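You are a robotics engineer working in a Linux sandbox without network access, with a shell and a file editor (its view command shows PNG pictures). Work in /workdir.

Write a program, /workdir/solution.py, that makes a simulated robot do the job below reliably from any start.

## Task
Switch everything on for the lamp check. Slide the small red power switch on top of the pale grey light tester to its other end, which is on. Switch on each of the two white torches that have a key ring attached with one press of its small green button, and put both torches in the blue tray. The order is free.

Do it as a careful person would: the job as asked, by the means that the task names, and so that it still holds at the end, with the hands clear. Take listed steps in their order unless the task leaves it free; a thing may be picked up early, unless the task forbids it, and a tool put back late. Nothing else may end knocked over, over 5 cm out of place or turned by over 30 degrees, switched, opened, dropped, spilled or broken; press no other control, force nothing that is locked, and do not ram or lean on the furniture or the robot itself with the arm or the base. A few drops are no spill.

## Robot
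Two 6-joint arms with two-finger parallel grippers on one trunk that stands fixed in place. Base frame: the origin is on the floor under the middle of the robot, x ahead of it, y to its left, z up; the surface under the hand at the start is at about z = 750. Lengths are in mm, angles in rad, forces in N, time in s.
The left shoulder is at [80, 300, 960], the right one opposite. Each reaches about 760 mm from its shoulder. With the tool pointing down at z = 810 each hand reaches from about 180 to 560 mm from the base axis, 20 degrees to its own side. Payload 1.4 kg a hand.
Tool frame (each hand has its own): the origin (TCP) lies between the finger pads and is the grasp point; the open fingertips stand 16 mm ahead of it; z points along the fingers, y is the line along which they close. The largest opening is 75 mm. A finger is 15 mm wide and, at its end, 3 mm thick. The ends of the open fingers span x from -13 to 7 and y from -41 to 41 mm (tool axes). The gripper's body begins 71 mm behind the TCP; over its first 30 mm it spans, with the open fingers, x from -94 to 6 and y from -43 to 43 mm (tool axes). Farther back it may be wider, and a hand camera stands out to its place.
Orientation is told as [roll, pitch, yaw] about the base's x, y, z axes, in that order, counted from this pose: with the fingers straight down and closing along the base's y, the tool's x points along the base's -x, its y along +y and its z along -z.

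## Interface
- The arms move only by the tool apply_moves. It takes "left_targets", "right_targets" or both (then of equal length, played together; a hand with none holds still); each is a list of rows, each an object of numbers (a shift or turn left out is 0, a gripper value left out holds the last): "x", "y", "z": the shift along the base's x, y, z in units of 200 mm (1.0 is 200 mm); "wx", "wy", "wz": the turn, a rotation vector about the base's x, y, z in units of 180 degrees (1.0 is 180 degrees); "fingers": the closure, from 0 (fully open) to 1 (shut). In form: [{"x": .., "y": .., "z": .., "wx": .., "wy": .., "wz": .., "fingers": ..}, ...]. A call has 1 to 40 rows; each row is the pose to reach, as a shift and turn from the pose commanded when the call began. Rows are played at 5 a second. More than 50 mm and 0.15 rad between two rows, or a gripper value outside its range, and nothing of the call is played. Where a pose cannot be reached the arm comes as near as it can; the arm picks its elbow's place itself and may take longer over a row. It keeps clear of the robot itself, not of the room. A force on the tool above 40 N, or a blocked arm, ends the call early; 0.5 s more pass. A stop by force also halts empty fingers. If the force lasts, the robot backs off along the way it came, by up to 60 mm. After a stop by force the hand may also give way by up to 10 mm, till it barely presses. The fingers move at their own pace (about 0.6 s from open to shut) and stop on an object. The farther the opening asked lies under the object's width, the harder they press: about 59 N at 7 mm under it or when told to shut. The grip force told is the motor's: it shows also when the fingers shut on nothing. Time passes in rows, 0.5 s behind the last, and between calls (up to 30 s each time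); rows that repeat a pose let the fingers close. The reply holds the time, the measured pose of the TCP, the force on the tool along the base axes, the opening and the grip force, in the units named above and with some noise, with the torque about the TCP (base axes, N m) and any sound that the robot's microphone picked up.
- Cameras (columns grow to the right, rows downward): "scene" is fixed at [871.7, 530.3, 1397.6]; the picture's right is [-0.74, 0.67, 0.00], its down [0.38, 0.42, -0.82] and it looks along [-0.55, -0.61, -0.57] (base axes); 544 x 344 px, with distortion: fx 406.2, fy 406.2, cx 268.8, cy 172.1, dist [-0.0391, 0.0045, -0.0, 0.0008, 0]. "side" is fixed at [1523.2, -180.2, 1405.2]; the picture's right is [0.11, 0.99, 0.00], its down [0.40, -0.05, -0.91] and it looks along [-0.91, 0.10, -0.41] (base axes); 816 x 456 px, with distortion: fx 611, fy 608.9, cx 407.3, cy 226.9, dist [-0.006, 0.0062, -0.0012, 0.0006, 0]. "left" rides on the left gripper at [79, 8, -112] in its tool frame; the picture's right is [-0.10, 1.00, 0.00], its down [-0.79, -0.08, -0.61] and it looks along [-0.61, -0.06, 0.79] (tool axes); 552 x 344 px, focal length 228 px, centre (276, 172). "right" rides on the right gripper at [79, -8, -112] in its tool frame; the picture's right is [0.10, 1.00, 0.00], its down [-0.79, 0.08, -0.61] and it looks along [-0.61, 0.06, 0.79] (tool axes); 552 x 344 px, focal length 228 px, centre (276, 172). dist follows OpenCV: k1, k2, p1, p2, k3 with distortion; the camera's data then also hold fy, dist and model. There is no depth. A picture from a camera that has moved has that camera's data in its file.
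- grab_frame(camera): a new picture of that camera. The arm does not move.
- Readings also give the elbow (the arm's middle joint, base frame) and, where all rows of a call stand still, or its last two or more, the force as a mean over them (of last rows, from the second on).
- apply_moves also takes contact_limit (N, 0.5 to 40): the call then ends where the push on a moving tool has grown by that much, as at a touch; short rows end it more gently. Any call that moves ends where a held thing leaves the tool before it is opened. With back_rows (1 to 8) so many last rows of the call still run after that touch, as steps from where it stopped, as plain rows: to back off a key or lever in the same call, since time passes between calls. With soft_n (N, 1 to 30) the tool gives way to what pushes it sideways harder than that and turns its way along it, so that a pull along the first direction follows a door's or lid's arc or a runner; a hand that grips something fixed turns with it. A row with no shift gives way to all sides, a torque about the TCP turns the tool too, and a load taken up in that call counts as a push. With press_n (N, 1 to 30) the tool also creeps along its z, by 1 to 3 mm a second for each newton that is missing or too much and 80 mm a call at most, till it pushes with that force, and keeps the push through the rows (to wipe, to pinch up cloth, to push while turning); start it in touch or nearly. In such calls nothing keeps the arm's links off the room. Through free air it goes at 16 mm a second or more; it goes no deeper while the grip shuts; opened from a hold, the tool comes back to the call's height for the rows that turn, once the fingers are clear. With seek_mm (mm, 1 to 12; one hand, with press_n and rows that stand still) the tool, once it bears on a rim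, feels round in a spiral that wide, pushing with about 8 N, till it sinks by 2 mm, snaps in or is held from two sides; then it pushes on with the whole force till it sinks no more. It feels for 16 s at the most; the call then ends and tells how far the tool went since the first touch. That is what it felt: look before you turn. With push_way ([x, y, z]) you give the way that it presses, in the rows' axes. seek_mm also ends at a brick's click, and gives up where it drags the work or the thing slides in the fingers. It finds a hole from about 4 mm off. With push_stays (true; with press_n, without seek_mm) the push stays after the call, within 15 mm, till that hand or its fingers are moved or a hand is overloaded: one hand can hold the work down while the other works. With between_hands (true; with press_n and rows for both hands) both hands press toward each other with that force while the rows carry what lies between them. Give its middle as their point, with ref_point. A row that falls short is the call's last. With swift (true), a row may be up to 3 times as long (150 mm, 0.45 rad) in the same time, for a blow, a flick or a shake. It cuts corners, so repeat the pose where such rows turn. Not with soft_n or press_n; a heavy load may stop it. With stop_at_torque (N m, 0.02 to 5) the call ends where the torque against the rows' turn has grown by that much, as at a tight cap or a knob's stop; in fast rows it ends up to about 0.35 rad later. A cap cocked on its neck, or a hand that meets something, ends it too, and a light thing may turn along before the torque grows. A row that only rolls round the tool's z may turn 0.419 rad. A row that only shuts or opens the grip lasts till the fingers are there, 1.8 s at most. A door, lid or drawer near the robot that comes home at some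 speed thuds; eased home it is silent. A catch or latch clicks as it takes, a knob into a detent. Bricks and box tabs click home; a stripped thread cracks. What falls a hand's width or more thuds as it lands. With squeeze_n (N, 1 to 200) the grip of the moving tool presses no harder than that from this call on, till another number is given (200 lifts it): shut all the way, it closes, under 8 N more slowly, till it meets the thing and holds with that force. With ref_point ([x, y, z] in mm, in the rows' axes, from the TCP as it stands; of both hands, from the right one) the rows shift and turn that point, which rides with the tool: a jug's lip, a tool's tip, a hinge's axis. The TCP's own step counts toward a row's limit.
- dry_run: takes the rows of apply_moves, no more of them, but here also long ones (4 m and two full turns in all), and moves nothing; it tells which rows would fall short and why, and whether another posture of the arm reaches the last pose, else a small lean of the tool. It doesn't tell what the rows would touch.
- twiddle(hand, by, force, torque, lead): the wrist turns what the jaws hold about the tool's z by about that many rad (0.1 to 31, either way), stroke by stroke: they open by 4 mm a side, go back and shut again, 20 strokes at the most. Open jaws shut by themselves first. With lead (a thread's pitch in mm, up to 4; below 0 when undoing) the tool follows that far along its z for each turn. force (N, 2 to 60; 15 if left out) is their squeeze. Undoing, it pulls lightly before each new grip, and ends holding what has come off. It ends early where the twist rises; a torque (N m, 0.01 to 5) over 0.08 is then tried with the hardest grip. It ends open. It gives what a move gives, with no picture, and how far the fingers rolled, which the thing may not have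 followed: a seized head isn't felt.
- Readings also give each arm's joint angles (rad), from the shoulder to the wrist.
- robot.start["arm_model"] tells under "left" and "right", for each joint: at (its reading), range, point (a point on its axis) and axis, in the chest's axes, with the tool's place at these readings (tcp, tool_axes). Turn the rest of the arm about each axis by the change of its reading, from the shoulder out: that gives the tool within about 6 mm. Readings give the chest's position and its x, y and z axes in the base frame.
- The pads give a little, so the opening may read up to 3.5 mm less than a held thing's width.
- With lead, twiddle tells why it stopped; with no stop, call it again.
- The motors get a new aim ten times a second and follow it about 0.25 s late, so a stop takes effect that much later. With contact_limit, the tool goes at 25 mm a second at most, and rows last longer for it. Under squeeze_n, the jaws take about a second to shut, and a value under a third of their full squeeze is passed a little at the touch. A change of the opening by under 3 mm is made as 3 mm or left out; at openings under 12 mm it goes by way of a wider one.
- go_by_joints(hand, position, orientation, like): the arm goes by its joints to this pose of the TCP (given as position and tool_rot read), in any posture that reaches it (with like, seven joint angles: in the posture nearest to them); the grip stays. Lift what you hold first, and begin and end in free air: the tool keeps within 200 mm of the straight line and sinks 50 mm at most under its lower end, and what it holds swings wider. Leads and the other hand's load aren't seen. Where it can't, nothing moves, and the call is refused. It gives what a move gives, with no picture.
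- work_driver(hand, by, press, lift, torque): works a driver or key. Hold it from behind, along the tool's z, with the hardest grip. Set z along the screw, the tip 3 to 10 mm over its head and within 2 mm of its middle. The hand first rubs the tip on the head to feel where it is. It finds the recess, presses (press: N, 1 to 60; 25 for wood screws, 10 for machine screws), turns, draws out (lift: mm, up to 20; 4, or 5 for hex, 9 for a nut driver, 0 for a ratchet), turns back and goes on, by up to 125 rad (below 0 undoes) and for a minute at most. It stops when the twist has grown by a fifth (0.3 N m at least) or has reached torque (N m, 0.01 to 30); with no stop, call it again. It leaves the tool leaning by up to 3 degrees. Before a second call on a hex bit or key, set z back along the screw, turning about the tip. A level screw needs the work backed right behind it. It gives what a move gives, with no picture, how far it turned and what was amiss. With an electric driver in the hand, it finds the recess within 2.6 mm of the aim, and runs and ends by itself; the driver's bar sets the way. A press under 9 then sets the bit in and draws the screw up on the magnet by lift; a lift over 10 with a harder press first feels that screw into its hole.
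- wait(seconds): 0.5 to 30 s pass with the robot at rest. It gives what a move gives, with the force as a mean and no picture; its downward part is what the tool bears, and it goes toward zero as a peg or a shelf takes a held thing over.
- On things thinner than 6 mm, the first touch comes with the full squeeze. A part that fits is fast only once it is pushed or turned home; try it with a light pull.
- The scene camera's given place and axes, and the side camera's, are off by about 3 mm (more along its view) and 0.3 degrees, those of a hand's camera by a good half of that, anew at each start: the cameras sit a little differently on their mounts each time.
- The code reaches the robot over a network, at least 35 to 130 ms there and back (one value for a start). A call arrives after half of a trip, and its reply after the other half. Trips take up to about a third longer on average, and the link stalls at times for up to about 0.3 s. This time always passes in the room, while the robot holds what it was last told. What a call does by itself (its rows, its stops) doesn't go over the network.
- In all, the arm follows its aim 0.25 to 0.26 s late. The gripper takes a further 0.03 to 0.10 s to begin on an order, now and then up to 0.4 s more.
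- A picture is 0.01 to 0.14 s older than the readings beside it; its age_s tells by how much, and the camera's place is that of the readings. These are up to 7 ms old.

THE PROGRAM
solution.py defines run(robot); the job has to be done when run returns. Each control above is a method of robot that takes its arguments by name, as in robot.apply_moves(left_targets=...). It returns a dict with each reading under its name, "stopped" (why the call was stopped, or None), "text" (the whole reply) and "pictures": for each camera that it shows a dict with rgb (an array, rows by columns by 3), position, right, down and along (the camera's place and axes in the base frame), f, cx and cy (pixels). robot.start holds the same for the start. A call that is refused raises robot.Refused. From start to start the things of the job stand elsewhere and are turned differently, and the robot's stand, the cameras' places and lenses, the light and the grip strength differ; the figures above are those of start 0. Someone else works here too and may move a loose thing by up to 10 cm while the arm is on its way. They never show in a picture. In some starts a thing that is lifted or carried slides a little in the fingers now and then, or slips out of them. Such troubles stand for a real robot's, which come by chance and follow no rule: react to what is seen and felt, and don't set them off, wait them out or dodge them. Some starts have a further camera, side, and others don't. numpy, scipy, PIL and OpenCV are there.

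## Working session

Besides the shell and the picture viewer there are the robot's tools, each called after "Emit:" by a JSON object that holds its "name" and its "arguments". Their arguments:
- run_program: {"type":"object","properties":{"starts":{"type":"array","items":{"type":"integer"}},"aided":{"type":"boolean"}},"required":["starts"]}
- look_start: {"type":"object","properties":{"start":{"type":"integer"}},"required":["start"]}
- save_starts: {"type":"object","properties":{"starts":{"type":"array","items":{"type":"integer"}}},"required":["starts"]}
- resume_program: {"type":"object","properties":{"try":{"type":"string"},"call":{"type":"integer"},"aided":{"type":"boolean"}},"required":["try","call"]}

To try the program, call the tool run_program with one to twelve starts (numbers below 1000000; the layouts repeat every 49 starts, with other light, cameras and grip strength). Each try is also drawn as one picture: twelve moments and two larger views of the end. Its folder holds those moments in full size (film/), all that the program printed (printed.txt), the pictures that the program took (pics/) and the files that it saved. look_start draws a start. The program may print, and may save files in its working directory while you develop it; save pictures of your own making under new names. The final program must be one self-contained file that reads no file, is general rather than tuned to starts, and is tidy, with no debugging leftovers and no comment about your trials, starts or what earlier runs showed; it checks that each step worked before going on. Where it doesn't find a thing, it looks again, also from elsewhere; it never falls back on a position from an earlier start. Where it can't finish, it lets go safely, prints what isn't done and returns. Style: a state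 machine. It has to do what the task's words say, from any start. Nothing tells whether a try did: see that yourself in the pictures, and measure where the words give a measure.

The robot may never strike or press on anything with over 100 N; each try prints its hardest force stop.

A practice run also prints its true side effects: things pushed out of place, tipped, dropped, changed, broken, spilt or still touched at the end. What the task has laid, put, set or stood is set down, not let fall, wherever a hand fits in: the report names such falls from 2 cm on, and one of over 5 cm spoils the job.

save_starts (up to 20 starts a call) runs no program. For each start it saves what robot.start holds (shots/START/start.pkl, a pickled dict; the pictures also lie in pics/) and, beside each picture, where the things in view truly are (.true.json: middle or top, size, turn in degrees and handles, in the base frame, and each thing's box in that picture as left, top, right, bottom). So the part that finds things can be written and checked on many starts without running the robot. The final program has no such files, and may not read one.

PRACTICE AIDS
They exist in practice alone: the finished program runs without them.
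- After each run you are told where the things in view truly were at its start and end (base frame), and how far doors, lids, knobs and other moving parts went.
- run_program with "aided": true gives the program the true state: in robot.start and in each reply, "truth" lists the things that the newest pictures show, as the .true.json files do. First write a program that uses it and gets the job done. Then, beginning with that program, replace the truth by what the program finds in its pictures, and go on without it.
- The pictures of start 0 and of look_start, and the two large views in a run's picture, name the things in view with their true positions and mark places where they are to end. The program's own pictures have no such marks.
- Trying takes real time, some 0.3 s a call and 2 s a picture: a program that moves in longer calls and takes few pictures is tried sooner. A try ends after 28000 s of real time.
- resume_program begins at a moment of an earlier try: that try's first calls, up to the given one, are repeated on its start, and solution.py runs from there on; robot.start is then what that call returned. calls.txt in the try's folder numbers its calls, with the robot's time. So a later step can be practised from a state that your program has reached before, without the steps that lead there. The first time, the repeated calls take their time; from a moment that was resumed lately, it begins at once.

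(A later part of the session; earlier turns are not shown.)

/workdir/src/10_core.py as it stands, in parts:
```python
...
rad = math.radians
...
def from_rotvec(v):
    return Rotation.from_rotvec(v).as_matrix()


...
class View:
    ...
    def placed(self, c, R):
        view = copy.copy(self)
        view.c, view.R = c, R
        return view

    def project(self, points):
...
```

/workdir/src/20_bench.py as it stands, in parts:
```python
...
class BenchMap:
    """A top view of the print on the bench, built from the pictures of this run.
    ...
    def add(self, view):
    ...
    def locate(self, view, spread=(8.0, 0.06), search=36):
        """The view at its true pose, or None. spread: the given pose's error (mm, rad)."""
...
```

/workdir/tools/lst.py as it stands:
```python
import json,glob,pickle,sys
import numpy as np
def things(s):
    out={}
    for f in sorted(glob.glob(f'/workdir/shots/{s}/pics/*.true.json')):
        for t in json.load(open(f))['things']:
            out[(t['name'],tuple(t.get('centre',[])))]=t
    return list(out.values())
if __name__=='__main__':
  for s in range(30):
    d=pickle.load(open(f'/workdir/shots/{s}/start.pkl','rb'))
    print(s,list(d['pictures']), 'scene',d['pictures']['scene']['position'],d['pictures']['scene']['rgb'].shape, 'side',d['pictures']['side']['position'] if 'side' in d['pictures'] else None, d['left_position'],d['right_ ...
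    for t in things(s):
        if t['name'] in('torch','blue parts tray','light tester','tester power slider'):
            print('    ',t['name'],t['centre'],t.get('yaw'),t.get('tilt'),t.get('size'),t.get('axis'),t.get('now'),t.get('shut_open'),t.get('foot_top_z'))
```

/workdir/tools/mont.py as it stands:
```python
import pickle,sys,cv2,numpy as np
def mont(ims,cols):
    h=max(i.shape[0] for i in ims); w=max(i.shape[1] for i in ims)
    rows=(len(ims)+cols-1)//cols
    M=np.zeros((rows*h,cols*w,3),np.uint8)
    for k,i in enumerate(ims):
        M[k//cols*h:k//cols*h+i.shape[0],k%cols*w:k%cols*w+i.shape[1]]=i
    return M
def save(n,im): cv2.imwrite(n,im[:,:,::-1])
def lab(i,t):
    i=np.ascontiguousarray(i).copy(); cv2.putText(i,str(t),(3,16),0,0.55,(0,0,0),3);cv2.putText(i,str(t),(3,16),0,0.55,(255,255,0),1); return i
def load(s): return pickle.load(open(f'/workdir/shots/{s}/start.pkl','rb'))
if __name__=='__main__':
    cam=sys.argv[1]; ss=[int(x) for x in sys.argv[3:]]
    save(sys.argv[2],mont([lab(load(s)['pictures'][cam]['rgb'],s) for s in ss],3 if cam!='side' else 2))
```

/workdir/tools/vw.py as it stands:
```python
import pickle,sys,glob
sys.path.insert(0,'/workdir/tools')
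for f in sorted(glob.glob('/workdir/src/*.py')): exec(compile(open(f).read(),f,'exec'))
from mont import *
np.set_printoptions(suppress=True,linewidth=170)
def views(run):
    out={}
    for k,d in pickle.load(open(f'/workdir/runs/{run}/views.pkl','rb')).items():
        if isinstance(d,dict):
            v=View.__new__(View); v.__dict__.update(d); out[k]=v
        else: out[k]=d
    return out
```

Emit:
{"name": "run_program", "arguments": {"starts": [0,2,3,8,11,12,17,21,23,27]}}

```text
start 0: the program ran to its end; ended at 22 s after 9 calls; force stops 0; side effects: none; picture: runs/013_start0/film.png
truly, at the start (base frame, mm): tester power slider middle [547.0, 221.0, 817.0], slid to 0.0 (shut 0.0, open 10.0); torch middle [423.0, 75.0, 762.0], turned 155.0 degrees; blue parts tray middle [383.0, -273.0, 770.0], turned 144.0 degrees; torch middle [645.0, 36.0, 762.0], turned -44.0 degrees; light tester middle [490.0, 250.0, 781.0], turned -90.0 degrees; press ram middle [690.0, 470.0, 910.0], slid to -0.0 (shut 0.0, open 52.0); mating upper half middle [670.0, 138.0, 757.0], turned 41.0 degrees; press lever middle [639.0, 512.0, 1002.0], turned to -0.0 degrees (shut 0.0, open 100.0); index card middle [610.0, -570.0, 751.0], turned 90.0 degrees; lower shell middle [685.0, 99.0, 757.0], turned 71.0 degrees; hair tie middle [767.0, -362.0, 811.0], turned 90.0 degrees; microfibre cloth middle [398.0, -663.0, 753.0], its own corners [[506.0, -765.0, 753.0], [501.0, -561.0, 753.0], [295.0, -565.0, 753.0], [300.0, -769.0, 754.0]], 100% lying open; tuck box lid middle [770.0, -370.0, 804.0], turned to -0.0 degrees (shut 0.0, open 150.0); tuck box middle [767.0, -370.0, 777.0], turned 90.0 degrees; light module middle [685.0, 39.0, 757.0], turned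 -131.0 degrees; mating upper half middle [749.0, 135.0, 755.0], turned 161.0 degrees
truly, at the end (base frame, mm): tester power slider middle [547.0, 221.0, 817.0], slid to 0.0 (shut 0.0, open 10.0); torch middle [423.0, 75.0, 762.0], turned 155.0 degrees; blue parts tray middle [383.0, -273.0, 770.0], turned 144.0 degrees; torch middle [645.0, 36.0, 762.0], turned -44.0 degrees; light tester middle [490.0, 250.0, 781.0], turned -90.0 degrees; light module middle [681.0, -20.0, 755.0], turned -96.0 degrees; light module middle [720.0, -59.0, 755.0], turned -80.0 degrees; light module middle [723.0, -5.0, 757.0], turned 59.0 degrees; light module middle [685.0, 39.0, 757.0], turned -131.0 degrees; light module middle [716.0, 23.0, 757.0], turned -106.0 degrees; light module middle [777.0, -107.0, 757.0], turned -17.0 degrees; light module middle [765.0, -25.0, 757.0], turned -95.0 degrees; lower shell middle [685.0, 99.0, 757.0], turned 71.0 degrees; press ram middle [690.0, 470.0, 910.0], slid to -0.0 (shut 0.0, open 52.0); mating upper half middle [670.0, 138.0, 757.0], turned 41.0 degrees; light module middle [763.0, 13.0, 757.0], turned -144.0 degrees
truly, parts that move: tester power slider slides from 0 (shut) to 10 (open) mm: 0 at the start, 0 to 0 on the way, 0 at the end; press ram slides from 0 (shut) to 52 (open) mm: -0 at the start, -0 to -0 on the way, -0 at the end; press lever turns from 0 (shut) to 100 (open) degrees: -0 at the start, -0 to -0 on the way, -0 at the end; tuck box lid turns from 0 (shut) to 150 (open) degrees: -0 at the start, -0 to -0 on the way, -0 at the end

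start 2: the program ran to its end; ended at 20 s after 9 calls; force stops 0; side effects: none; picture: runs/013_start2/film.png
truly, at the start (base frame, mm): tester power slider middle [547.0, 171.0, 817.0], slid to 0.0 (shut 0.0, open 10.0); torch middle [510.0, -7.0, 762.0], turned -67.0 degrees; blue parts tray middle [498.0, -299.0, 770.0], turned 90.0 degrees; torch middle [651.0, -103.0, 762.0], turned -110.0 degrees; light tester middle [490.0, 200.0, 781.0], turned -90.0 degrees; press lever middle [639.0, 462.0, 1002.0], turned to -0.0 degrees (shut 0.0, open 100.0); press ram middle [690.0, 420.0, 910.0], slid to -0.0 (shut 0.0, open 52.0); screw jar middle [560.0, 610.0, 780.0], turned 90.0 degrees; mating upper half middle [670.0, 88.0, 757.0], turned 41.0 degrees; torch middle [640.0, 570.0, 762.0], turned 159.0 degrees; hair tie middle [767.0, -412.0, 811.0], turned 90.0 degrees; light module middle [683.0, -70.0, 755.0], turned -92.0 degrees; steel parts dish middle [400.0, 670.0, 767.0], turned 90.0 degrees; light module middle [720.0, -109.0, 755.0], turned -80.0 degrees; tuck box lid middle [770.0, -420.0, 804.0], turned to -0.0 degrees (shut 0.0, open 150.0); lower shell middle [685.0, 49.0, 757.0], turned 71.0 degrees
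truly, at the end (base frame, mm): tester power slider middle [547.0, 171.0, 817.0], slid to 0.0 (shut 0.0, open 10.0); torch middle [510.0, -7.0, 762.0], turned -67.0 degrees; blue parts tray middle [498.0, -299.0, 770.0], turned 90.0 degrees; torch middle [651.0, -103.0, 762.0], turned -110.0 degrees; light tester middle [490.0, 200.0, 781.0], turned -90.0 degrees; light module middle [683.0, -70.0, 755.0], turned -92.0 degrees; light module middle [720.0, -109.0, 755.0], turned -80.0 degrees; light module middle [684.0, -11.0, 757.0], turned -131.0 degrees; light module middle [723.0, -55.0, 757.0], turned 59.0 degrees; light module middle [716.0, -27.0, 757.0], turned -106.0 degrees; press lever middle [639.0, 462.0, 1002.0], turned to -0.0 degrees (shut 0.0, open 100.0); press ram middle [690.0, 420.0, 910.0], slid to -0.0 (shut 0.0, open 52.0); lower shell middle [685.0, 49.0, 757.0], turned 71.0 degrees; light module middle [765.0, -75.0, 757.0], turned -95.0 degrees; light module middle [777.0, -157.0, 757.0], turned -17.0 degrees; mating upper half middle [741.0, 13.0, 759.0], turned 112.0 degrees
truly, parts that move: tester power slider slides from 0 (shut) to 10 (open) mm: 0 at the start, 0 to 0 on the way, 0 at the end; press lever turns from 0 (shut) to 100 (open) degrees: -0 at the start, -0 to -0 on the way, -0 at the end; press ram slides from 0 (shut) to 52 (open) mm: -0 at the start, -0 to -0 on the way, -0 at the end; tuck box lid turns from 0 (shut) to 150 (open) degrees: -0 at the start, -0 to -0 on the way, -0 at the end

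start 3: the program ran to its end; ended at 22 s after 9 calls; force stops 0; side effects: none; picture: runs/013_start3/film.png
truly, at the start (base frame, mm): tester power slider middle [547.0, 271.0, 817.0], slid to 0.0 (shut 0.0, open 10.0); torch middle [465.0, 28.0, 762.0], turned -134.0 degrees; blue parts tray middle [498.0, -249.0, 770.0], turned 102.0 degrees; torch middle [588.0, 14.0, 762.0], turned -130.0 degrees; light tester middle [490.0, 300.0, 781.0], turned -90.0 degrees; mating upper half middle [670.0, 188.0, 757.0], turned 41.0 degrees; index card middle [610.0, -520.0, 751.0], turned 90.0 degrees; microfibre cloth middle [398.0, -613.0, 753.0], its own corners [[506.0, -715.0, 753.0], [501.0, -511.0, 753.0], [295.0, -515.0, 753.0], [300.0, -719.0, 754.0]], 100% lying open; lower shell middle [685.0, 149.0, 757.0], turned 71.0 degrees; press ram middle [690.0, 520.0, 910.0], slid to -0.0 (shut 0.0, open 52.0); press lever middle [639.0, 562.0, 1002.0], turned to -0.0 degrees (shut 0.0, open 100.0); light module middle [684.0, 89.0, 757.0], turned -131.0 degrees; tuck box lid middle [770.0, -320.0, 804.0], turned to -0.0 degrees (shut 0.0, open 150.0); tuck box middle [767.0, -320.0, 777.0], turned 90.0 degrees; mating upper half middle [730.0, 143.0, 757.0], turned -166.0 degrees; mating upper half middle [749.0, 185.0, 755.0], turned 161.0 degrees
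truly, at the end (base frame, mm): tester power slider middle [547.0, 271.0, 817.0], slid to 0.0 (shut 0.0, open 10.0); torch middle [465.0, 28.0, 762.0], turned -134.0 degrees; blue parts tray middle [498.0, -249.0, 770.0], turned 102.0 degrees; torch middle [588.0, 14.0, 762.0], turned -130.0 degrees; light tester middle [490.0, 300.0, 781.0], turned -90.0 degrees; light module middle [681.0, 30.0, 755.0], turned -96.0 degrees; light module middle [720.0, -9.0, 755.0], turned -80.0 degrees; mating upper half middle [670.0, 188.0, 757.0], turned 41.0 degrees; light module middle [723.0, 45.0, 757.0], turned 59.0 degrees; light module middle [777.0, -57.0, 757.0], turned -17.0 degrees; light module middle [684.0, 89.0, 757.0], turned -131.0 degrees; hair tie middle [767.0, -312.0, 811.0], turned 90.0 degrees; light module middle [716.0, 73.0, 757.0], turned -106.0 degrees; tuck box lid middle [770.0, -320.0, 804.0], turned to -0.0 degrees (shut 0.0, open 150.0); light module middle [765.0, 25.0, 757.0], turned -95.0 degrees; lower shell middle [685.0, 149.0, 757.0], turned 71.0 degrees
truly, parts that move: tester power slider slides from 0 (shut) to 10 (open) mm: 0 at the start, 0 to 0 on the way, 0 at the end; press ram slides from 0 (shut) to 52 (open) mm: -0 at the start, -0 to -0 on the way, -0 at the end; press lever turns from 0 (shut) to 100 (open) degrees: -0 at the start, -0 to -0 on the way, -0 at the end; tuck box lid turns from 0 (shut) to 150 (open) degrees: -0 at the start, -0 to -0 on the way, -0 at the end

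start 8: the program ran to its end; ended at 22 s after 9 calls; force stops 0; side effects: none; picture: runs/013_start8/film.png
truly, at the start (base frame, mm): tester power slider middle [497.0, 271.0, 817.0], slid to 0.0 (shut 0.0, open 10.0); torch middle [386.0, 82.0, 762.0], turned 64.0 degrees; blue parts tray middle [444.0, -115.0, 770.0], turned 85.0 degrees; torch middle [519.0, 100.0, 762.0], turned -103.0 degrees; light tester middle [440.0, 300.0, 781.0], turned -90.0 degrees; mating upper half middle [620.0, 188.0, 757.0], turned 41.0 degrees; index card middle [560.0, -520.0, 751.0], turned 90.0 degrees; lower shell middle [635.0, 149.0, 757.0], turned 71.0 degrees; hair tie middle [717.0, -312.0, 811.0], turned 90.0 degrees; press ram middle [640.0, 520.0, 910.0], slid to -0.0 (shut 0.0, open 52.0); tuck box lid middle [720.0, -320.0, 804.0], turned to -0.0 degrees (shut 0.0, open 150.0); press lever middle [589.0, 562.0, 1002.0], turned to -0.0 degrees (shut 0.0, open 100.0); tuck box middle [717.0, -320.0, 777.0], turned 90.0 degrees; microfibre cloth middle [348.0, -613.0, 753.0], its own corners [[456.0, -715.0, 753.0], [451.0, -511.0, 753.0], [245.0, -515.0, 753.0], [250.0, -719.0, 754.0]], 100% lying open; light module middle [634.0, 89.0, 757.0], turned -131.0 degrees; mating upper half middle [699.0, 185.0, 755.0], turned 161.0 degrees
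truly, at the end (base frame, mm): tester power slider middle [497.0, 271.0, 817.0], slid to 0.0 (shut 0.0, open 10.0); torch middle [386.0, 82.0, 762.0], turned 64.0 degrees; blue parts tray middle [444.0, -115.0, 770.0], turned 85.0 degrees; torch middle [519.0, 100.0, 762.0], turned -103.0 degrees; light tester middle [440.0, 300.0, 781.0], turned -90.0 degrees; light module middle [670.0, -9.0, 755.0], turned -80.0 degrees; mating upper half middle [620.0, 188.0, 757.0], turned 41.0 degrees; light module middle [631.0, 30.0, 755.0], turned -96.0 degrees; light module middle [727.0, -57.0, 757.0], turned -17.0 degrees; hair tie middle [717.0, -312.0, 811.0], turned 90.0 degrees; light module middle [673.0, 45.0, 757.0], turned 59.0 degrees; lower shell middle [635.0, 149.0, 757.0], turned 71.0 degrees; tuck box lid middle [720.0, -320.0, 804.0], turned to -0.0 degrees (shut 0.0, open 150.0); light module middle [634.0, 89.0, 757.0], turned -131.0 degrees; light module middle [715.0, 25.0, 757.0], turned -95.0 degrees; light module middle [666.0, 73.0, 757.0], turned -106.0 degrees
truly, parts that move: tester power slider slides from 0 (shut) to 10 (open) mm: 0 at the start, 0 to 0 on the way, 0 at the end; press ram slides from 0 (shut) to 52 (open) mm: -0 at the start, -0 to -0 on the way, -0 at the end; tuck box lid turns from 0 (shut) to 150 (open) degrees: -0 at the start, -0 to -0 on the way, -0 at the end; press lever turns from 0 (shut) to 100 (open) degrees: -0 at the start, -0 to -0 on the way, -0 at the end

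start 11: the program ran to its end; ended at 21 s after 9 calls; force stops 0; side effects: none; picture: runs/013_start11/film.png
truly, at the start (base frame, mm): tester power slider middle [597.0, 171.0, 817.0], slid to 0.0 (shut 0.0, open 10.0); torch middle [529.0, 45.0, 762.0], turned -134.0 degrees; blue parts tray middle [479.0, -300.0, 770.0], turned 118.0 degrees; torch middle [627.0, 108.0, 762.0], turned -1.0 degrees; light tester middle [540.0, 200.0, 781.0], turned -90.0 degrees; press lever middle [689.0, 462.0, 1002.0], turned to -0.0 degrees (shut 0.0, open 100.0); press ram middle [740.0, 420.0, 910.0], slid to -0.0 (shut 0.0, open 52.0); screw jar middle [610.0, 610.0, 780.0], turned 90.0 degrees; steel parts dish middle [450.0, 670.0, 767.0], turned 90.0 degrees; mating upper half middle [720.0, 88.0, 757.0], turned 41.0 degrees; torch middle [690.0, 570.0, 762.0], turned 159.0 degrees; light module middle [731.0, -70.0, 755.0], turned -96.0 degrees; index card middle [660.0, -620.0, 751.0], turned 90.0 degrees; microfibre cloth middle [448.0, -713.0, 753.0], its own corners [[556.0, -815.0, 753.0], [551.0, -611.0, 753.0], [345.0, -615.0, 753.0], [350.0, -819.0, 754.0]], 100% lying open; hair tie middle [817.0, -412.0, 811.0], turned 90.0 degrees; light module middle [770.0, -109.0, 755.0], turned -80.0 degrees
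truly, at the end (base frame, mm): tester power slider middle [597.0, 171.0, 817.0], slid to 0.0 (shut 0.0, open 10.0); torch middle [529.0, 45.0, 762.0], turned -134.0 degrees; blue parts tray middle [479.0, -300.0, 770.0], turned 118.0 degrees; torch middle [627.0, 108.0, 762.0], turned -1.0 degrees; light tester middle [540.0, 200.0, 781.0], turned -90.0 degrees; light module middle [731.0, -70.0, 755.0], turned -96.0 degrees; light module middle [734.0, -11.0, 757.0], turned -131.0 degrees; light module middle [770.0, -109.0, 755.0], turned -80.0 degrees; light module middle [773.0, -55.0, 757.0], turned 59.0 degrees; light module middle [766.0, -27.0, 757.0], turned -106.0 degrees; lower shell middle [735.0, 49.0, 757.0], turned 71.0 degrees; mating upper half middle [720.0, 88.0, 757.0], turned 41.0 degrees; press lever middle [689.0, 462.0, 1002.0], turned to -0.0 degrees (shut 0.0, open 100.0); light module middle [815.0, -75.0, 757.0], turned -95.0 degrees; mating upper half middle [791.0, 13.0, 759.0], turned 112.0 degrees; light module middle [827.0, -157.0, 757.0], turned -17.0 degrees
truly, parts that move: tester power slider slides from 0 (shut) to 10 (open) mm: 0 at the start, 0 to 0 on the way, 0 at the end; press lever turns from 0 (shut) to 100 (open) degrees: -0 at the start, -0 to -0 on the way, -0 at the end; press ram slides from 0 (shut) to 52 (open) mm: -0 at the start, -0 to -0 on the way, -0 at the end; tuck box lid turns from 0 (shut) to 150 (open) degrees: -0 at the start, -0 to -0 on the way, -0 at the end

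start 12: the program ran to its end; ended at 21 s after 9 calls; force stops 0; side effects: none; picture: runs/013_start12/film.png
truly, at the start (base frame, mm): tester power slider middle [497.0, 221.0, 817.0], slid to 0.0 (shut 0.0, open 10.0); torch middle [337.0, 24.0, 762.0], turned 61.0 degrees; blue parts tray middle [438.0, -306.0, 770.0], turned -146.0 degrees; torch middle [473.0, -108.0, 762.0], turned -172.0 degrees; light tester middle [440.0, 250.0, 781.0], turned -90.0 degrees; press ram middle [640.0, 470.0, 910.0], slid to -0.0 (shut 0.0, open 52.0); mating upper half middle [620.0, 138.0, 757.0], turned 41.0 degrees; press lever middle [589.0, 512.0, 1002.0], turned to -0.0 degrees (shut 0.0, open 100.0); hair tie middle [717.0, -362.0, 811.0], turned 90.0 degrees; lower shell middle [635.0, 99.0, 757.0], turned 71.0 degrees; tuck box lid middle [720.0, -370.0, 804.0], turned to -0.0 degrees (shut 0.0, open 150.0); index card middle [560.0, -570.0, 751.0], turned 90.0 degrees; tuck box middle [717.0, -370.0, 777.0], turned 90.0 degrees; mating upper half middle [699.0, 135.0, 755.0], turned 161.0 degrees; mating upper half middle [680.0, 93.0, 757.0], turned -166.0 degrees; light module middle [634.0, 39.0, 757.0], turned -131.0 degrees
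truly, at the end (base frame, mm): tester power slider middle [497.0, 221.0, 817.0], slid to 0.0 (shut 0.0, open 10.0); torch middle [337.0, 24.0, 762.0], turned 61.0 degrees; blue parts tray middle [438.0, -306.0, 770.0], turned -146.0 degrees; torch middle [473.0, -108.0, 762.0], turned -172.0 degrees; light tester middle [440.0, 250.0, 781.0], turned -90.0 degrees; light module middle [631.0, -20.0, 755.0], turned -96.0 degrees; light module middle [670.0, -59.0, 755.0], turned -80.0 degrees; light module middle [673.0, -5.0, 757.0], turned 59.0 degrees; light module middle [634.0, 39.0, 757.0], turned -131.0 degrees; light module middle [727.0, -107.0, 757.0], turned -17.0 degrees; light module middle [666.0, 23.0, 757.0], turned -106.0 degrees; light module middle [715.0, -25.0, 757.0], turned -95.0 degrees; press ram middle [640.0, 470.0, 910.0], slid to -0.0 (shut 0.0, open 52.0); light module middle [713.0, 13.0, 757.0], turned -144.0 degrees; light module middle [753.0, -33.0, 768.0], turned -44.0 degrees; press lever middle [589.0, 512.0, 1002.0], turned to -0.0 degrees (shut 0.0, open 100.0)
truly, parts that move: tester power slider slides from 0 (shut) to 10 (open) mm: 0 at the start, 0 to 0 on the way, 0 at the end; press ram slides from 0 (shut) to 52 (open) mm: -0 at the start, -0 to -0 on the way, -0 at the end; press lever turns from 0 (shut) to 100 (open) degrees: -0 at the start, -0 to -0 on the way, -0 at the end; tuck box lid turns from 0 (shut) to 150 (open) degrees: -0 at the start, -0 to -0 on the way, -0 at the end

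start 17: the program ran to its end; ended at 21 s after 9 calls; force stops 0; side effects: none; picture: runs/013_start17/film.png
truly, at the start (base frame, mm): tester power slider middle [547.0, 221.0, 817.0], slid to 0.0 (shut 0.0, open 10.0); torch middle [459.0, 50.0, 762.0], turned -165.0 degrees; blue parts tray middle [427.0, -326.0, 770.0], turned -142.0 degrees; torch middle [599.0, 150.0, 762.0], turned -66.0 degrees; light tester middle [490.0, 250.0, 781.0], turned -90.0 degrees; press ram middle [690.0, 470.0, 910.0], slid to -0.0 (shut 0.0, open 52.0); press lever middle [639.0, 512.0, 1002.0], turned to -0.0 degrees (shut 0.0, open 100.0); mating upper half middle [670.0, 138.0, 757.0], turned 41.0 degrees; index card middle [610.0, -570.0, 751.0], turned 90.0 degrees; lower shell middle [685.0, 99.0, 757.0], turned 71.0 degrees; hair tie middle [767.0, -362.0, 811.0], turned 90.0 degrees; microfibre cloth middle [398.0, -663.0, 753.0], its own corners [[506.0, -765.0, 753.0], [501.0, -561.0, 753.0], [295.0, -565.0, 753.0], [300.0, -769.0, 754.0]], 100% lying open; tuck box lid middle [770.0, -370.0, 804.0], turned to -0.0 degrees (shut 0.0, open 150.0); tuck box middle [767.0, -370.0, 777.0], turned 90.0 degrees; light module middle [684.0, 39.0, 757.0], turned -131.0 degrees; screw jar middle [560.0, 660.0, 780.0], turned 90.0 degrees
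truly, at the end (base frame, mm): tester power slider middle [547.0, 221.0, 817.0], slid to 0.0 (shut 0.0, open 10.0); torch middle [459.0, 50.0, 762.0], turned -165.0 degrees; blue parts tray middle [427.0, -326.0, 770.0], turned -142.0 degrees; torch middle [599.0, 150.0, 762.0], turned -66.0 degrees; light tester middle [490.0, 250.0, 781.0], turned -90.0 degrees; light module middle [681.0, -20.0, 755.0], turned -96.0 degrees; light module middle [720.0, -59.0, 755.0], turned -80.0 degrees; light module middle [723.0, -5.0, 757.0], turned 59.0 degrees; light module middle [684.0, 39.0, 757.0], turned -131.0 degrees; light module middle [716.0, 23.0, 757.0], turned -106.0 degrees; light module middle [777.0, -107.0, 757.0], turned -17.0 degrees; light module middle [765.0, -25.0, 757.0], turned -95.0 degrees; press ram middle [690.0, 470.0, 910.0], slid to -0.0 (shut 0.0, open 52.0); lower shell middle [685.0, 99.0, 757.0], turned 71.0 degrees; press lever middle [639.0, 512.0, 1002.0], turned to -0.0 degrees (shut 0.0, open 100.0); light module middle [763.0, 13.0, 757.0], turned -144.0 degrees
truly, parts that move: tester power slider slides from 0 (shut) to 10 (open) mm: 0 at the start, 0 to 0 on the way, 0 at the end; press ram slides from 0 (shut) to 52 (open) mm: -0 at the start, -0 to -0 on the way, -0 at the end; press lever turns from 0 (shut) to 100 (open) degrees: -0 at the start, -0 to -0 on the way, -0 at the end; tuck box lid turns from 0 (shut) to 150 (open) degrees: -0 at the start, -0 to -0 on the way, -0 at the end

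start 21: the program ran to its end; ended at 22 s after 9 calls; force stops 0; side effects: none; picture: runs/013_start21/film.png
truly, at the start (base frame, mm): tester power slider middle [597.0, 271.0, 817.0], slid to 0.0 (shut 0.0, open 10.0); torch middle [508.0, 104.0, 762.0], turned -79.0 degrees; blue parts tray middle [418.0, -97.0, 770.0], turned 170.0 degrees; torch middle [649.0, 215.0, 762.0], turned 64.0 degrees; light tester middle [540.0, 300.0, 781.0], turned -90.0 degrees; microfibre cloth middle [448.0, -613.0, 753.0], its own corners [[556.0, -715.0, 753.0], [551.0, -511.0, 753.0], [345.0, -515.0, 753.0], [350.0, -719.0, 754.0]], 100% lying open; mating upper half middle [720.0, 188.0, 757.0], turned 41.0 degrees; index card middle [660.0, -520.0, 751.0], turned 90.0 degrees; lower shell middle [735.0, 149.0, 757.0], turned 71.0 degrees; press ram middle [740.0, 520.0, 910.0], slid to -0.0 (shut 0.0, open 52.0); press lever middle [689.0, 562.0, 1002.0], turned to -0.0 degrees (shut 0.0, open 100.0); light module middle [734.0, 89.0, 757.0], turned -131.0 degrees; hair tie middle [817.0, -312.0, 811.0], turned 90.0 degrees; tuck box lid middle [820.0, -320.0, 804.0], turned to -0.0 degrees (shut 0.0, open 150.0); mating upper half middle [780.0, 143.0, 757.0], turned -166.0 degrees; tuck box middle [817.0, -320.0, 777.0], turned 90.0 degrees
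truly, at the end (base frame, mm): tester power slider middle [597.0, 271.0, 817.0], slid to 0.0 (shut 0.0, open 10.0); torch middle [508.0, 104.0, 762.0], turned -79.0 degrees; blue parts tray middle [418.0, -97.0, 770.0], turned 170.0 degrees; torch middle [649.0, 215.0, 762.0], turned 64.0 degrees; light tester middle [540.0, 300.0, 781.0], turned -90.0 degrees; light module middle [731.0, 30.0, 755.0], turned -96.0 degrees; light module middle [770.0, -9.0, 755.0], turned -80.0 degrees; light module middle [773.0, 45.0, 757.0], turned 59.0 degrees; light module middle [734.0, 89.0, 757.0], turned -131.0 degrees; light module middle [827.0, -57.0, 757.0], turned -17.0 degrees; mating upper half middle [720.0, 188.0, 757.0], turned 41.0 degrees; hair tie middle [817.0, -312.0, 811.0], turned 90.0 degrees; light module middle [766.0, 73.0, 757.0], turned -106.0 degrees; light module middle [815.0, 25.0, 757.0], turned -95.0 degrees; tuck box lid middle [820.0, -320.0, 804.0], turned to -0.0 degrees (shut 0.0, open 150.0); lower shell middle [735.0, 149.0, 757.0], turned 71.0 degrees
truly, parts that move: tester power slider slides from 0 (shut) to 10 (open) mm: 0 at the start, 0 to 0 on the way, 0 at the end; press ram slides from 0 (shut) to 52 (open) mm: -0 at the start, -0 to -0 on the way, -0 at the end; press lever turns from 0 (shut) to 100 (open) degrees: -0 at the start, -0 to -0 on the way, -0 at the end; tuck box lid turns from 0 (shut) to 150 (open) degrees: -0 at the start, -0 to -0 on the way, -0 at the end

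start 23: the program ran to its end; ended at 22 s after 9 calls; force stops 0; side effects: none; picture: runs/013_start23/film.png
truly, at the start (base frame, mm): tester power slider middle [497.0, 221.0, 817.0], slid to 0.0 (shut 0.0, open 10.0); torch middle [363.0, 41.0, 762.0], turned -111.0 degrees; blue parts tray middle [297.0, -144.0, 770.0], turned 116.0 degrees; torch middle [553.0, 147.0, 763.0], turned 158.0 degrees; light tester middle [440.0, 250.0, 781.0], turned -90.0 degrees; press ram middle [640.0, 470.0, 910.0], slid to -0.0 (shut 0.0, open 52.0); mating upper half middle [620.0, 137.0, 757.0], turned 42.0 degrees; press lever middle [589.0, 512.0, 1002.0], turned to -0.0 degrees (shut 0.0, open 100.0); hair tie middle [717.0, -362.0, 811.0], turned 90.0 degrees; lower shell middle [635.0, 99.0, 757.0], turned 71.0 degrees; tuck box lid middle [720.0, -370.0, 804.0], turned to -0.0 degrees (shut 0.0, open 150.0); index card middle [560.0, -570.0, 751.0], turned 90.0 degrees; tuck box middle [717.0, -370.0, 777.0], turned 90.0 degrees; mating upper half middle [699.0, 135.0, 755.0], turned 161.0 degrees; mating upper half middle [680.0, 93.0, 757.0], turned -166.0 degrees; light module middle [634.0, 39.0, 757.0], turned -131.0 degrees
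truly, at the end (base frame, mm): tester power slider middle [497.0, 221.0, 817.0], slid to 0.0 (shut 0.0, open 10.0); torch middle [363.0, 41.0, 762.0], turned -111.0 degrees; blue parts tray middle [297.0, -144.0, 770.0], turned 116.0 degrees; torch middle [553.0, 147.0, 763.0], turned 158.0 degrees; light tester middle [440.0, 250.0, 781.0], turned -90.0 degrees; light module middle [631.0, -20.0, 755.0], turned -96.0 degrees; light module middle [670.0, -59.0, 755.0], turned -80.0 degrees; light module middle [673.0, -5.0, 757.0], turned 59.0 degrees; light module middle [634.0, 39.0, 757.0], turned -131.0 degrees; light module middle [727.0, -107.0, 757.0], turned -17.0 degrees; light module middle [666.0, 23.0, 757.0], turned -106.0 degrees; light module middle [715.0, -25.0, 757.0], turned -95.0 degrees; press ram middle [640.0, 470.0, 910.0], slid to -0.0 (shut 0.0, open 52.0); mating upper half middle [620.0, 137.0, 757.0], turned 42.0 degrees; press lever middle [589.0, 512.0, 1002.0], turned to -0.0 degrees (shut 0.0, open 100.0); light module middle [713.0, 13.0, 757.0], turned -144.0 degrees
truly, parts that move: tester power slider slides from 0 (shut) to 10 (open) mm: 0 at the start, 0 to 0 on the way, 0 at the end; press ram slides from 0 (shut) to 52 (open) mm: -0 at the start, -0 to -0 on the way, -0 at the end; press lever turns from 0 (shut) to 100 (open) degrees: -0 at the start, -0 to -0 on the way, -0 at the end; tuck box lid turns from 0 (shut) to 150 (open) degrees: -0 at the start, -0 to -0 on the way, -0 at the end

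start 27: the program ran to its end; ended at 22 s after 9 calls; force stops 0; side effects: none; picture: runs/013_start27/film.png
truly, at the start (base frame, mm): tester power slider middle [372.0, 260.0, 817.0], slid to 0.0 (shut 0.0, open 10.0); torch middle [337.0, 80.0, 762.0], turned -146.0 degrees; blue parts tray middle [588.0, -218.0, 770.0], turned -68.0 degrees; torch middle [433.0, 201.0, 762.0], turned 59.0 degrees; light tester middle [311.0, 240.0, 781.0], turned -45.0 degrees; mating upper half middle [518.0, 288.0, 757.0], turned 86.0 degrees; lower shell middle [556.0, 271.0, 757.0], turned 116.0 degrees; mating upper half middle [576.0, 342.0, 755.0], turned -154.0 degrees; mating upper half middle [592.0, 299.0, 757.0], turned -121.0 degrees; mating upper half middle [606.0, 363.0, 775.0], turned 164.0 degrees; light module middle [598.0, 228.0, 757.0], turned -86.0 degrees; screwdriver direction slider middle [529.0, 485.0, 787.0], slid to 0.0 (shut 0.0, open 7.0); cordless screwdriver middle [539.0, 478.0, 770.0], turned -102.0 degrees; mating upper half middle [621.0, 286.0, 759.0], turned 157.0 degrees; press ram middle [297.0, 537.0, 910.0], slid to -0.0 (shut 0.0, open 52.0); screwdriver run key middle [555.0, 479.0, 787.0], slid to -0.0 (shut 0.0, open 2.0)
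truly, at the end (base frame, mm): tester power slider middle [372.0, 260.0, 817.0], slid to 0.0 (shut 0.0, open 10.0); torch middle [337.0, 80.0, 762.0], turned -146.0 degrees; blue parts tray middle [588.0, -218.0, 770.0], turned -68.0 degrees; torch middle [433.0, 201.0, 762.0], turned 59.0 degrees; light tester middle [311.0, 240.0, 781.0], turned -45.0 degrees; mating upper half middle [518.0, 288.0, 757.0], turned 86.0 degrees; lower shell middle [556.0, 271.0, 757.0], turned 116.0 degrees; mating upper half middle [576.0, 342.0, 755.0], turned -154.0 degrees; mating upper half middle [592.0, 299.0, 757.0], turned -121.0 degrees; mating upper half middle [606.0, 363.0, 775.0], turned 164.0 degrees; light module middle [598.0, 228.0, 757.0], turned -86.0 degrees; cordless screwdriver middle [539.0, 478.0, 770.0], turned -102.0 degrees; press ram middle [297.0, 537.0, 910.0], slid to -0.0 (shut 0.0, open 52.0); mating upper half middle [621.0, 286.0, 759.0], turned 157.0 degrees; screwdriver run key middle [555.0, 479.0, 787.0], slid to -0.0 (shut 0.0, open 2.0); screw basket middle [538.0, 478.0, 770.0], turned 135.0 degrees
truly, parts that move: tester power slider slides from 0 (shut) to 10 (open) mm: 0 at the start, 0 to 0 on the way, 0 at the end; screwdriver direction slider slides from 0 (shut) to 7 (open) mm: 0 at the start, 0 to 0 on the way, 0 at the end; press ram slides from 0 (shut) to 52 (open) mm: -0 at the start, -0 to -0 on the way, -0 at the end; screwdriver run key slides from 0 (shut) to 2 (open) mm: -0 at the start, -0 to -0 on the way, -0 at the end
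```

```bash
cd /workdir && for s in 0 2 27; do cat runs/013_start$s/dbg.txt; done; cat > /tmp/a.py <<'E'
exec(open('tools/vw.py').read())
ims=[]
for s in (0,3,27):
    V=views(f'013_start{s}')
    ims+=[lab(V[k].rgb,f'{s} {k}') for k in ('left1','left2','right2')]
save('v/a.png',mont(ims,3))
E
python /tmp/a.py
```

```text
chart scene 2 (array([-2.9, -0.4, -7.6]), array([-0.06, -0.04,  0.2 ]))
chart side 2 (array([-2.3,  3.1,  3.9]), array([ 0.04, -0.02,  0.21]))
0.12599036583184664
True [ 1.   7.1 -0.2] [ 0.4  2.  -0.3]
-0.08734105600843423
True [-1.2  4.4 -2.7] [ 0.3  2.3 -0.7]
0.12599036583184664
True [ 0.1  3.  -0.8] [-0.7 -1.8 -2.4]
-0.08734105600843423
True [-3.1  4.9 -1.4] [-0.5 -1.1 -2.3]
chart scene 2 (array([1.4, 0.6, 7. ]), array([0.17, 0.  , 0.06]))
chart side 2 (array([-1. , -1.1,  0.3]), array([ 0.14,  0.09, -0.  ]))
0.12599036583184664
True [ -6.2 -13.6  -5.9] [-3.7 -7.4  4. ]
-0.08734105600843423
False [ -6.2 -13.6  -5.9] [-3.7 -7.4  4. ]
0.12599036583184664
True [-0.3 -0.6 -0.2] [ 0.6 -0.4  0.7]
-0.08734105600843423
True [-2.   0.2  0.1] [ 0.1 -0.1  0.9]
chart scene 2 (array([-7.7,  0.5, -4. ]), array([ 0.1 , -0.15,  0.19]))
chart side 2 (array([-5.1,  1.3, -0.7]), array([-0.08, -0.09,  0.06]))
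0.12599036583184664
True [ 0. -2. -2.] [-2.5 -1.2 -2.9]
-0.08734105600843423
True [-0.8 -2.3 -0.3] [-1.6 -1.4 -3.6]
0.12599036583184664
True [ 2.5 -3.6 -1.7] [-4.1 -0.6  0.6]
-0.08734105600843423
True [-2.4  0.9 -2.9] [-4.   0.3 -0.1]
```

View /workdir/v/a.png

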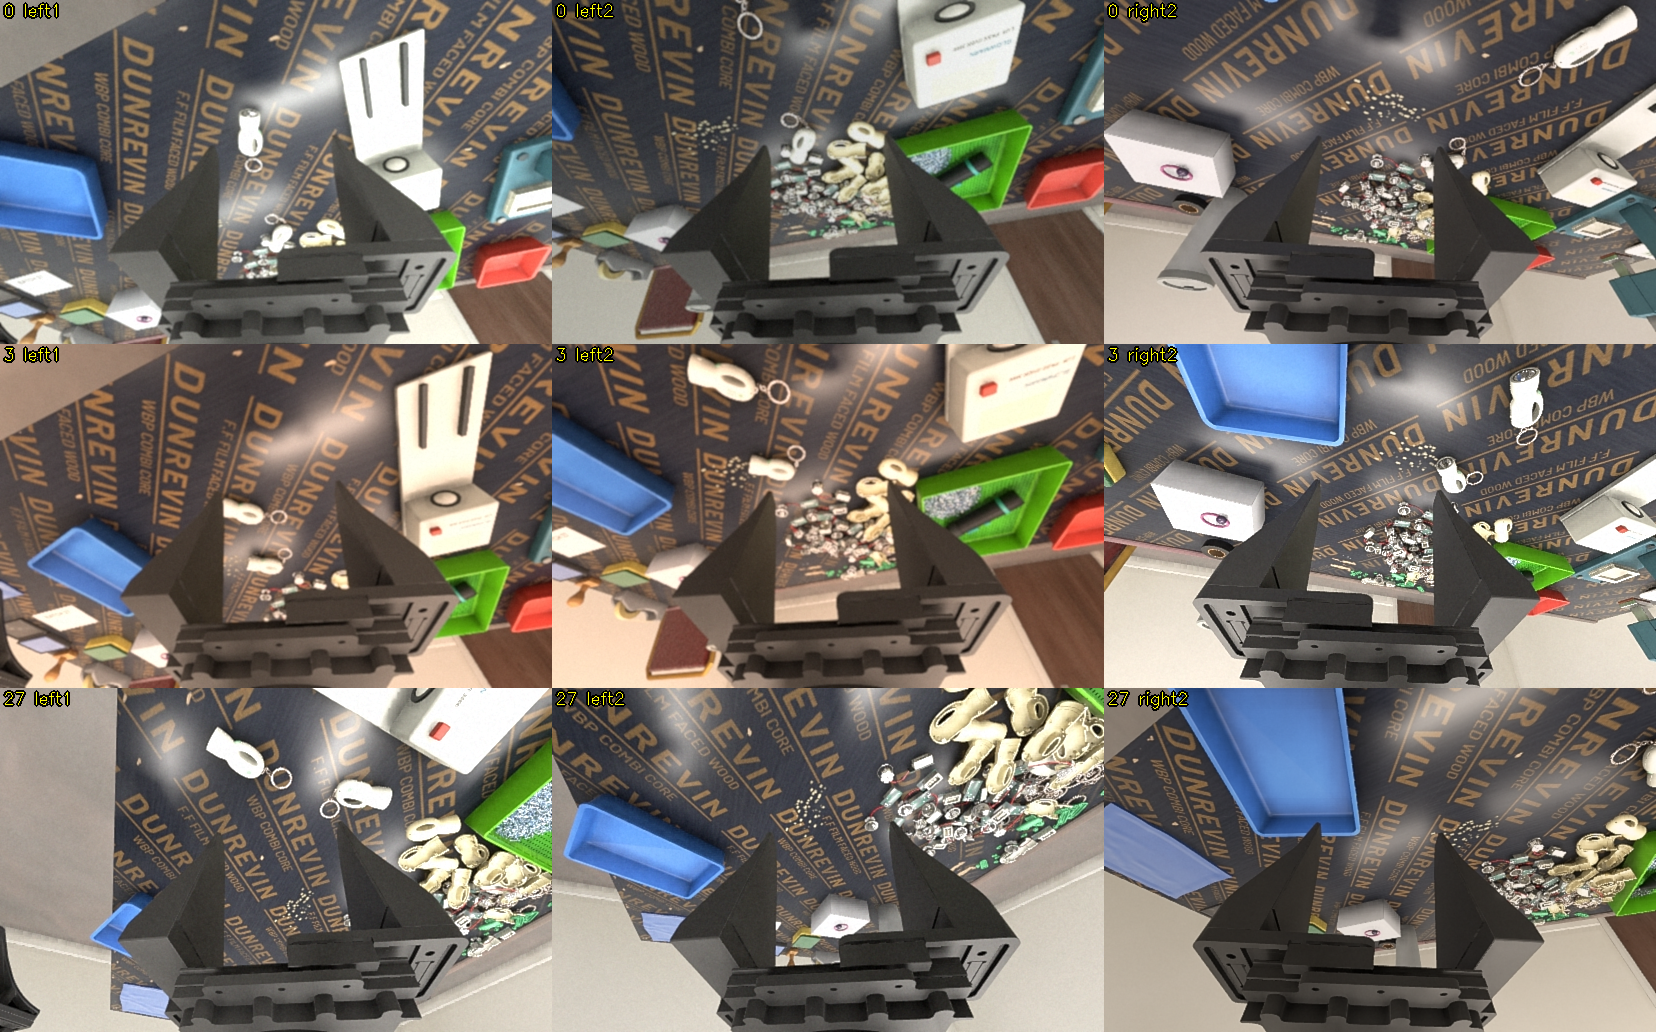

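```bash
cd /workdir && for s in 0 2 3 8 11 12 17 21 23 27; do echo $s $(grep -E '^(True|False)' runs/013_start$s/dbg.txt | tr -s ' '); done; cat > /tmp/a.py <<'E'
exec(open('tools/vw.py').read())
from lst import things
ims=[]
for s in (2,):
    V=views(f'013_start{s}')
    for k in ('left0','left1','left2','right0','right1','right2'):
        v=V[k]; im=v.rgb.copy()
        for t in things(s):
            if t['name'] in('torch','tester power slider','blue parts tray'):
                u=v.project(t['centre']); cv2.drawMarker(im,tuple(int(round(x)) for x in np.clip(u,-999,999)),(255,0,255),0,9)
        ims.append(lab(im,f'{s} {k}'))
save('v/a.png',mont(ims,3))
E
python /tmp/a.py
```

```text
0 True [ 1. 7.1 -0.2] [ 0.4 2. -0.3] True [-1.2 4.4 -2.7] [ 0.3 2.3 -0.7] True [ 0.1 3. -0.8] [-0.7 -1.8 -2.4] True [-3.1 4.9 -1.4] [-0.5 -1.1 -2.3]
2 True [ -6.2 -13.6 -5.9] [-3.7 -7.4 4. ] False [ -6.2 -13.6 -5.9] [-3.7 -7.4 4. ] True [-0.3 -0.6 -0.2] [ 0.6 -0.4 0.7] True [-2. 0.2 0.1] [ 0.1 -0.1 0.9]
3 True [-1.3 0.6 -1. ] [-1. 0.2 2.6] True [-2.5 -0.4 -0.6] [-1.4 0.5 2.2] True [ 1. 1.9 -1.1] [-0.7 -1.9 0.8] True [-0.6 4.7 -0.5] [-0.9 -1.4 0.8]
8 True [ 1.2 9.5 -0.8] [ 0.5 4. -0.9] True [-2.3 6.7 -5.2] [ 0.4 4.2 -1.4] True [-2.2 9.9 -4. ] [ 1.9 -5.3 1. ] False [-2.2 9.9 -4. ] [ 1.9 -5.3 1. ]
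11 True [ 1.1 -1.5 0.8] [ 1.2 -1.9 0.6] True [-0.8 -2.8 1. ] [ 1.3 -1.3 0.8] True [ 1.2 -3.6 0.3] [-1.3 1. 1.3] True [-0.7 -0.4 -1.7] [-1.5 1.3 1.3]
12 True [ 1.6 1.3 -1. ] [ 0.7 -0.3 -2.1] True [-0.1 -1.4 -1.5] [ 1.1 0.1 -2.1] True [ 2.4 -3.2 0. ] [0.2 0.9 3.5] True [ 0.5 -2.2 -1.7] [-0.6 1. 3.7]
17 True [ 0.3 -3. -1.2] [-0.1 -2.8 -1.9] True [-1.4 -4.7 0.1] [ 0.5 -2.5 -1.9] True [-0.4 0.1 -0.2] [-0.2 -0.6 -4. ] True [-1.1 1.9 0.4] [ 0.5 -0.2 -3.8]
21 True [ 1.2 -0.1 -0.8] [ 0.8 -1.4 -0.9] True [ 0.2 -1.8 -0.1] [ 0.9 -1. -0.9] True [ 1.2 -2.9 -0.6] [-0.3 1. 1. ] True [ 0.1 -0.8 -1.7] [-0.5 1.4 1.3]
23 True [ 1. 4.6 -0.4] [-0.7 1.9 -1.6] True [-0.1 3.2 -2.6] [-0.3 2.1 -2.1] True [-0.9 4.7 -0.7] [ 0.7 -3.3 -1.4] True [ 4.4 7.6 12.5] [ 1.5 -5.2 -1.3]
27 True [ 0. -2. -2.] [-2.5 -1.2 -2.9] True [-0.8 -2.3 -0.3] [-1.6 -1.4 -3.6] True [ 2.5 -3.6 -1.7] [-4.1 -0.6 0.6] True [-2.4 0.9 -2.9] [-4. 0.3 -0.1]
```

View /workdir/v/a.png

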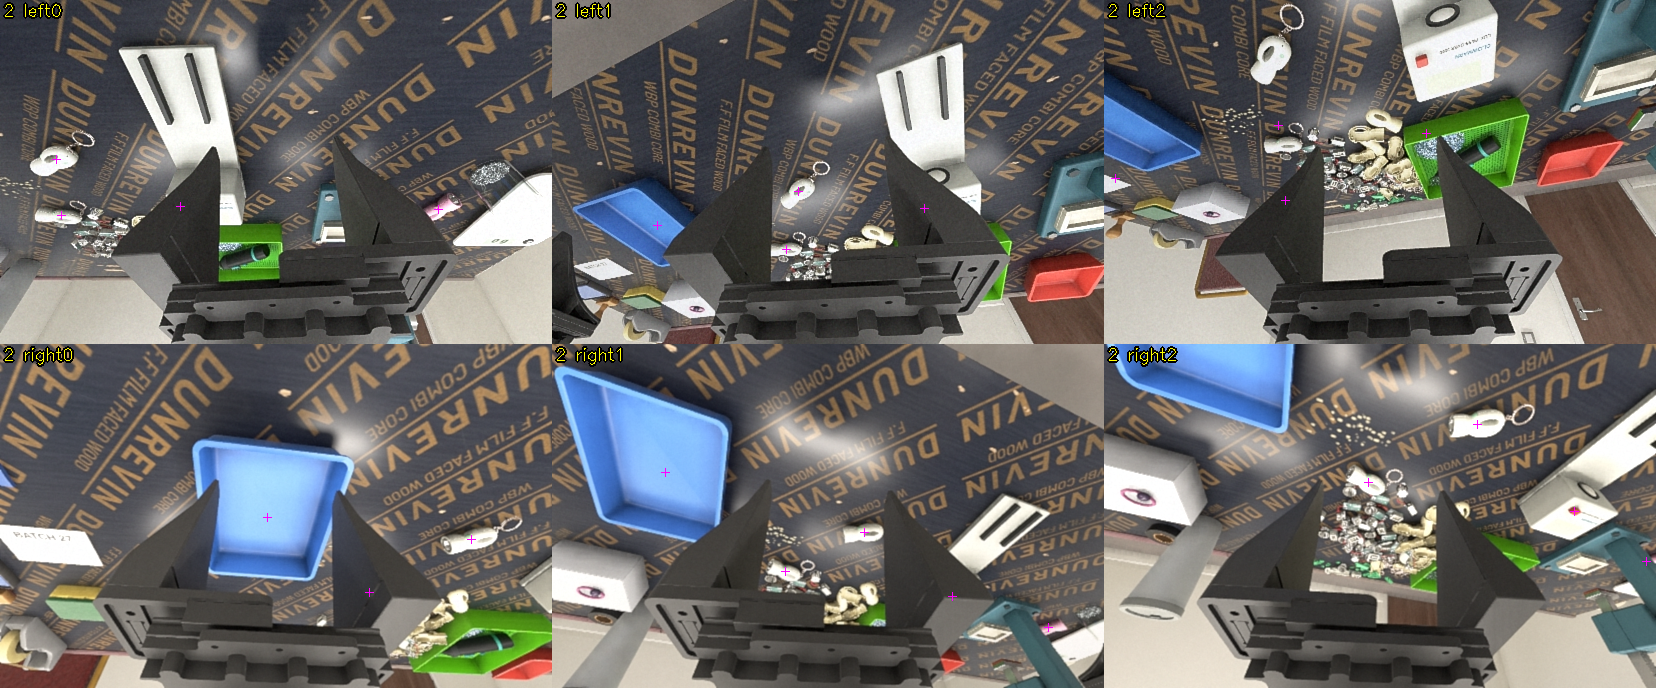

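```bash
cd /workdir && cut -c1-250 runs/013_start2/calls.txt; cat runs/013_start2/dbg.txt; ls runs/013_start2/pics; cat runs/013_start2/pics/004_left.json; cat > /tmp/a.py <<'E'
exec(open('tools/vw.py').read())
for s in (2,8,23):
  V=views(f'013_start{s}')
  for k in ('left1','left2','right1','right2'): print(s,k,V[k].c.round(1),V[k].R[:,2].round(3))
E
python /tmp/a.py
```

```text
1 6.7 s apply_moves
2 6.7 s grab_frame
3 9.9 s apply_moves
4 10.0 s grab_frame
5 13.8 s apply_moves
6 16.8 s apply_moves
7 16.9 s grab_frame
8 20.4 s apply_moves
9 20.4 s grab_frame
chart scene 2 (array([1.4, 0.6, 7. ]), array([0.17, 0.  , 0.06]))
chart side 2 (array([-1. , -1.1,  0.3]), array([ 0.14,  0.09, -0.  ]))
0.12599036583184664
True [ -6.2 -13.6  -5.9] [-3.7 -7.4  4. ]
-0.08734105600843423
False [ -6.2 -13.6  -5.9] [-3.7 -7.4  4. ]
0.12599036583184664
True [-0.3 -0.6 -0.2] [ 0.6 -0.4  0.7]
-0.08734105600843423
True [-2.   0.2  0.1] [ 0.1 -0.1  0.9]
000_left.json
000_left.png
000_right.json
000_right.png
000_scene.json
000_scene.png
000_side.json
000_side.png
003_left.json
003_left.png
005_left.json
005_left.png
009_right.json
009_right.png
012_right.json
012_right.png
2 left1 [ 291.9  140.9 1031.5] [ 0.566 -0.255 -0.784]
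2 left2 [ 391.   174.  1007.9] [ 0.69  -0.246 -0.68 ]
2 right1 [ 296.5 -150.6 1037.5] [ 0.576  0.218 -0.788]
2 right2 [ 418.8 -165.2 1033.3] [ 0.718  0.259 -0.646]
8 left1 [ 296.3  156.9 1039.9] [ 0.562 -0.199 -0.803]
8 left2 [ 417.4  162.2 1030.8] [ 0.719 -0.264 -0.643]
8 right1 [ 296.2 -142.6 1030.4] [ 0.569  0.249 -0.784]
8 right2 [ 403.7 -166.2 1012.1] [ 0.688  0.248 -0.682]
23 left1 [ 297.2  151.5 1036.3] [ 0.566 -0.209 -0.797]
23 left2 [ 425.4  161.6 1032.3] [ 0.72  -0.262 -0.643]
23 right1 [ 295.7 -144.6 1033.2] [ 0.574  0.23  -0.786]
23 right2 [ 417.  -163.7 1035.8] [ 0.738  0.265 -0.621]cat: runs/013_start2/pics/004_left.json: No such file or directory
```

```bash
cd /workdir && cat runs/013_start2/pics/005_left.json; echo; cat runs/013_start2/pics/003_left.json; echo; cat runs/013_start8/pics/012_right.json; cat > /tmp/a.py <<'E'
exec(open('tools/vw.py').read())
V=views('013_start2'); v=V['left2']
b=BenchMap()
for k in ('left0','right0','scene','side','left1','right1','right2'): b.add(V[k])
for dp in (0,5,10,15,20):
  for dx in (0,30,60):
    w=v.placed(v.c+[dx,0,0],from_rotvec([0,-rad(dp),0])@v.R)
    l=b.locate(w,(10,.08),48)
    if l: print(dp,dx,l.c.round(1),l.R[:,2].round(3))
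E
python /tmp/a.py
```

```text
{"position": [413.2, 186.5, 1026.6], "right": [0.4148, 0.9096, 0.0242], "down": [0.7026, -0.3371, 0.6265], "along": [0.5781, -0.2429, -0.779], "f": 227.7, "cx": 276.0, "cy": 172.0, "age_s": 0.026}
{"position": [316.1, 151.5, 1048.4], "right": [0.4162, 0.9085, -0.0361], "down": [0.7942, -0.3439, 0.501], "along": [0.4427, -0.2372, -0.8647], "f": 227.7, "cx": 276.0, "cy": 172.0, "age_s": 0.053}
{"position": [413.3, -173.0, 1030.3], "right": [-0.3291, 0.9442, -0.009], "down": [0.6934, 0.2481, 0.6764], "along": [0.6409, 0.2164, -0.7364], "f": 227.7, "cx": 276.0, "cy": 172.0, "age_s": 0.098}5 30 [ 403.1  171.  1039.5] [ 0.791 -0.28  -0.544]
5 60 [ 402.8  171.2 1039.2] [ 0.791 -0.281 -0.543]
10 0 [ 402.8  171.1 1039.3] [ 0.791 -0.28  -0.543]
10 30 [ 402.8  171.2 1039.2] [ 0.791 -0.281 -0.543]
10 60 [ 402.8  171.1 1039.2] [ 0.791 -0.28  -0.543]
15 0 [ 402.7  171.1 1039.2] [ 0.792 -0.28  -0.543]
15 30 [ 402.7  171.2 1039.2] [ 0.792 -0.28  -0.543]
15 60 [ 469.9  237.  1039. ] [ 0.792 -0.281 -0.542]
20 0 [ 402.8  171.3 1039.2] [ 0.791 -0.281 -0.543]
20 30 [ 469.9  237.  1039. ] [ 0.792 -0.281 -0.542]
20 60 [ 469.9  237.  1039. ] [ 0.792 -0.281 -0.542]
```

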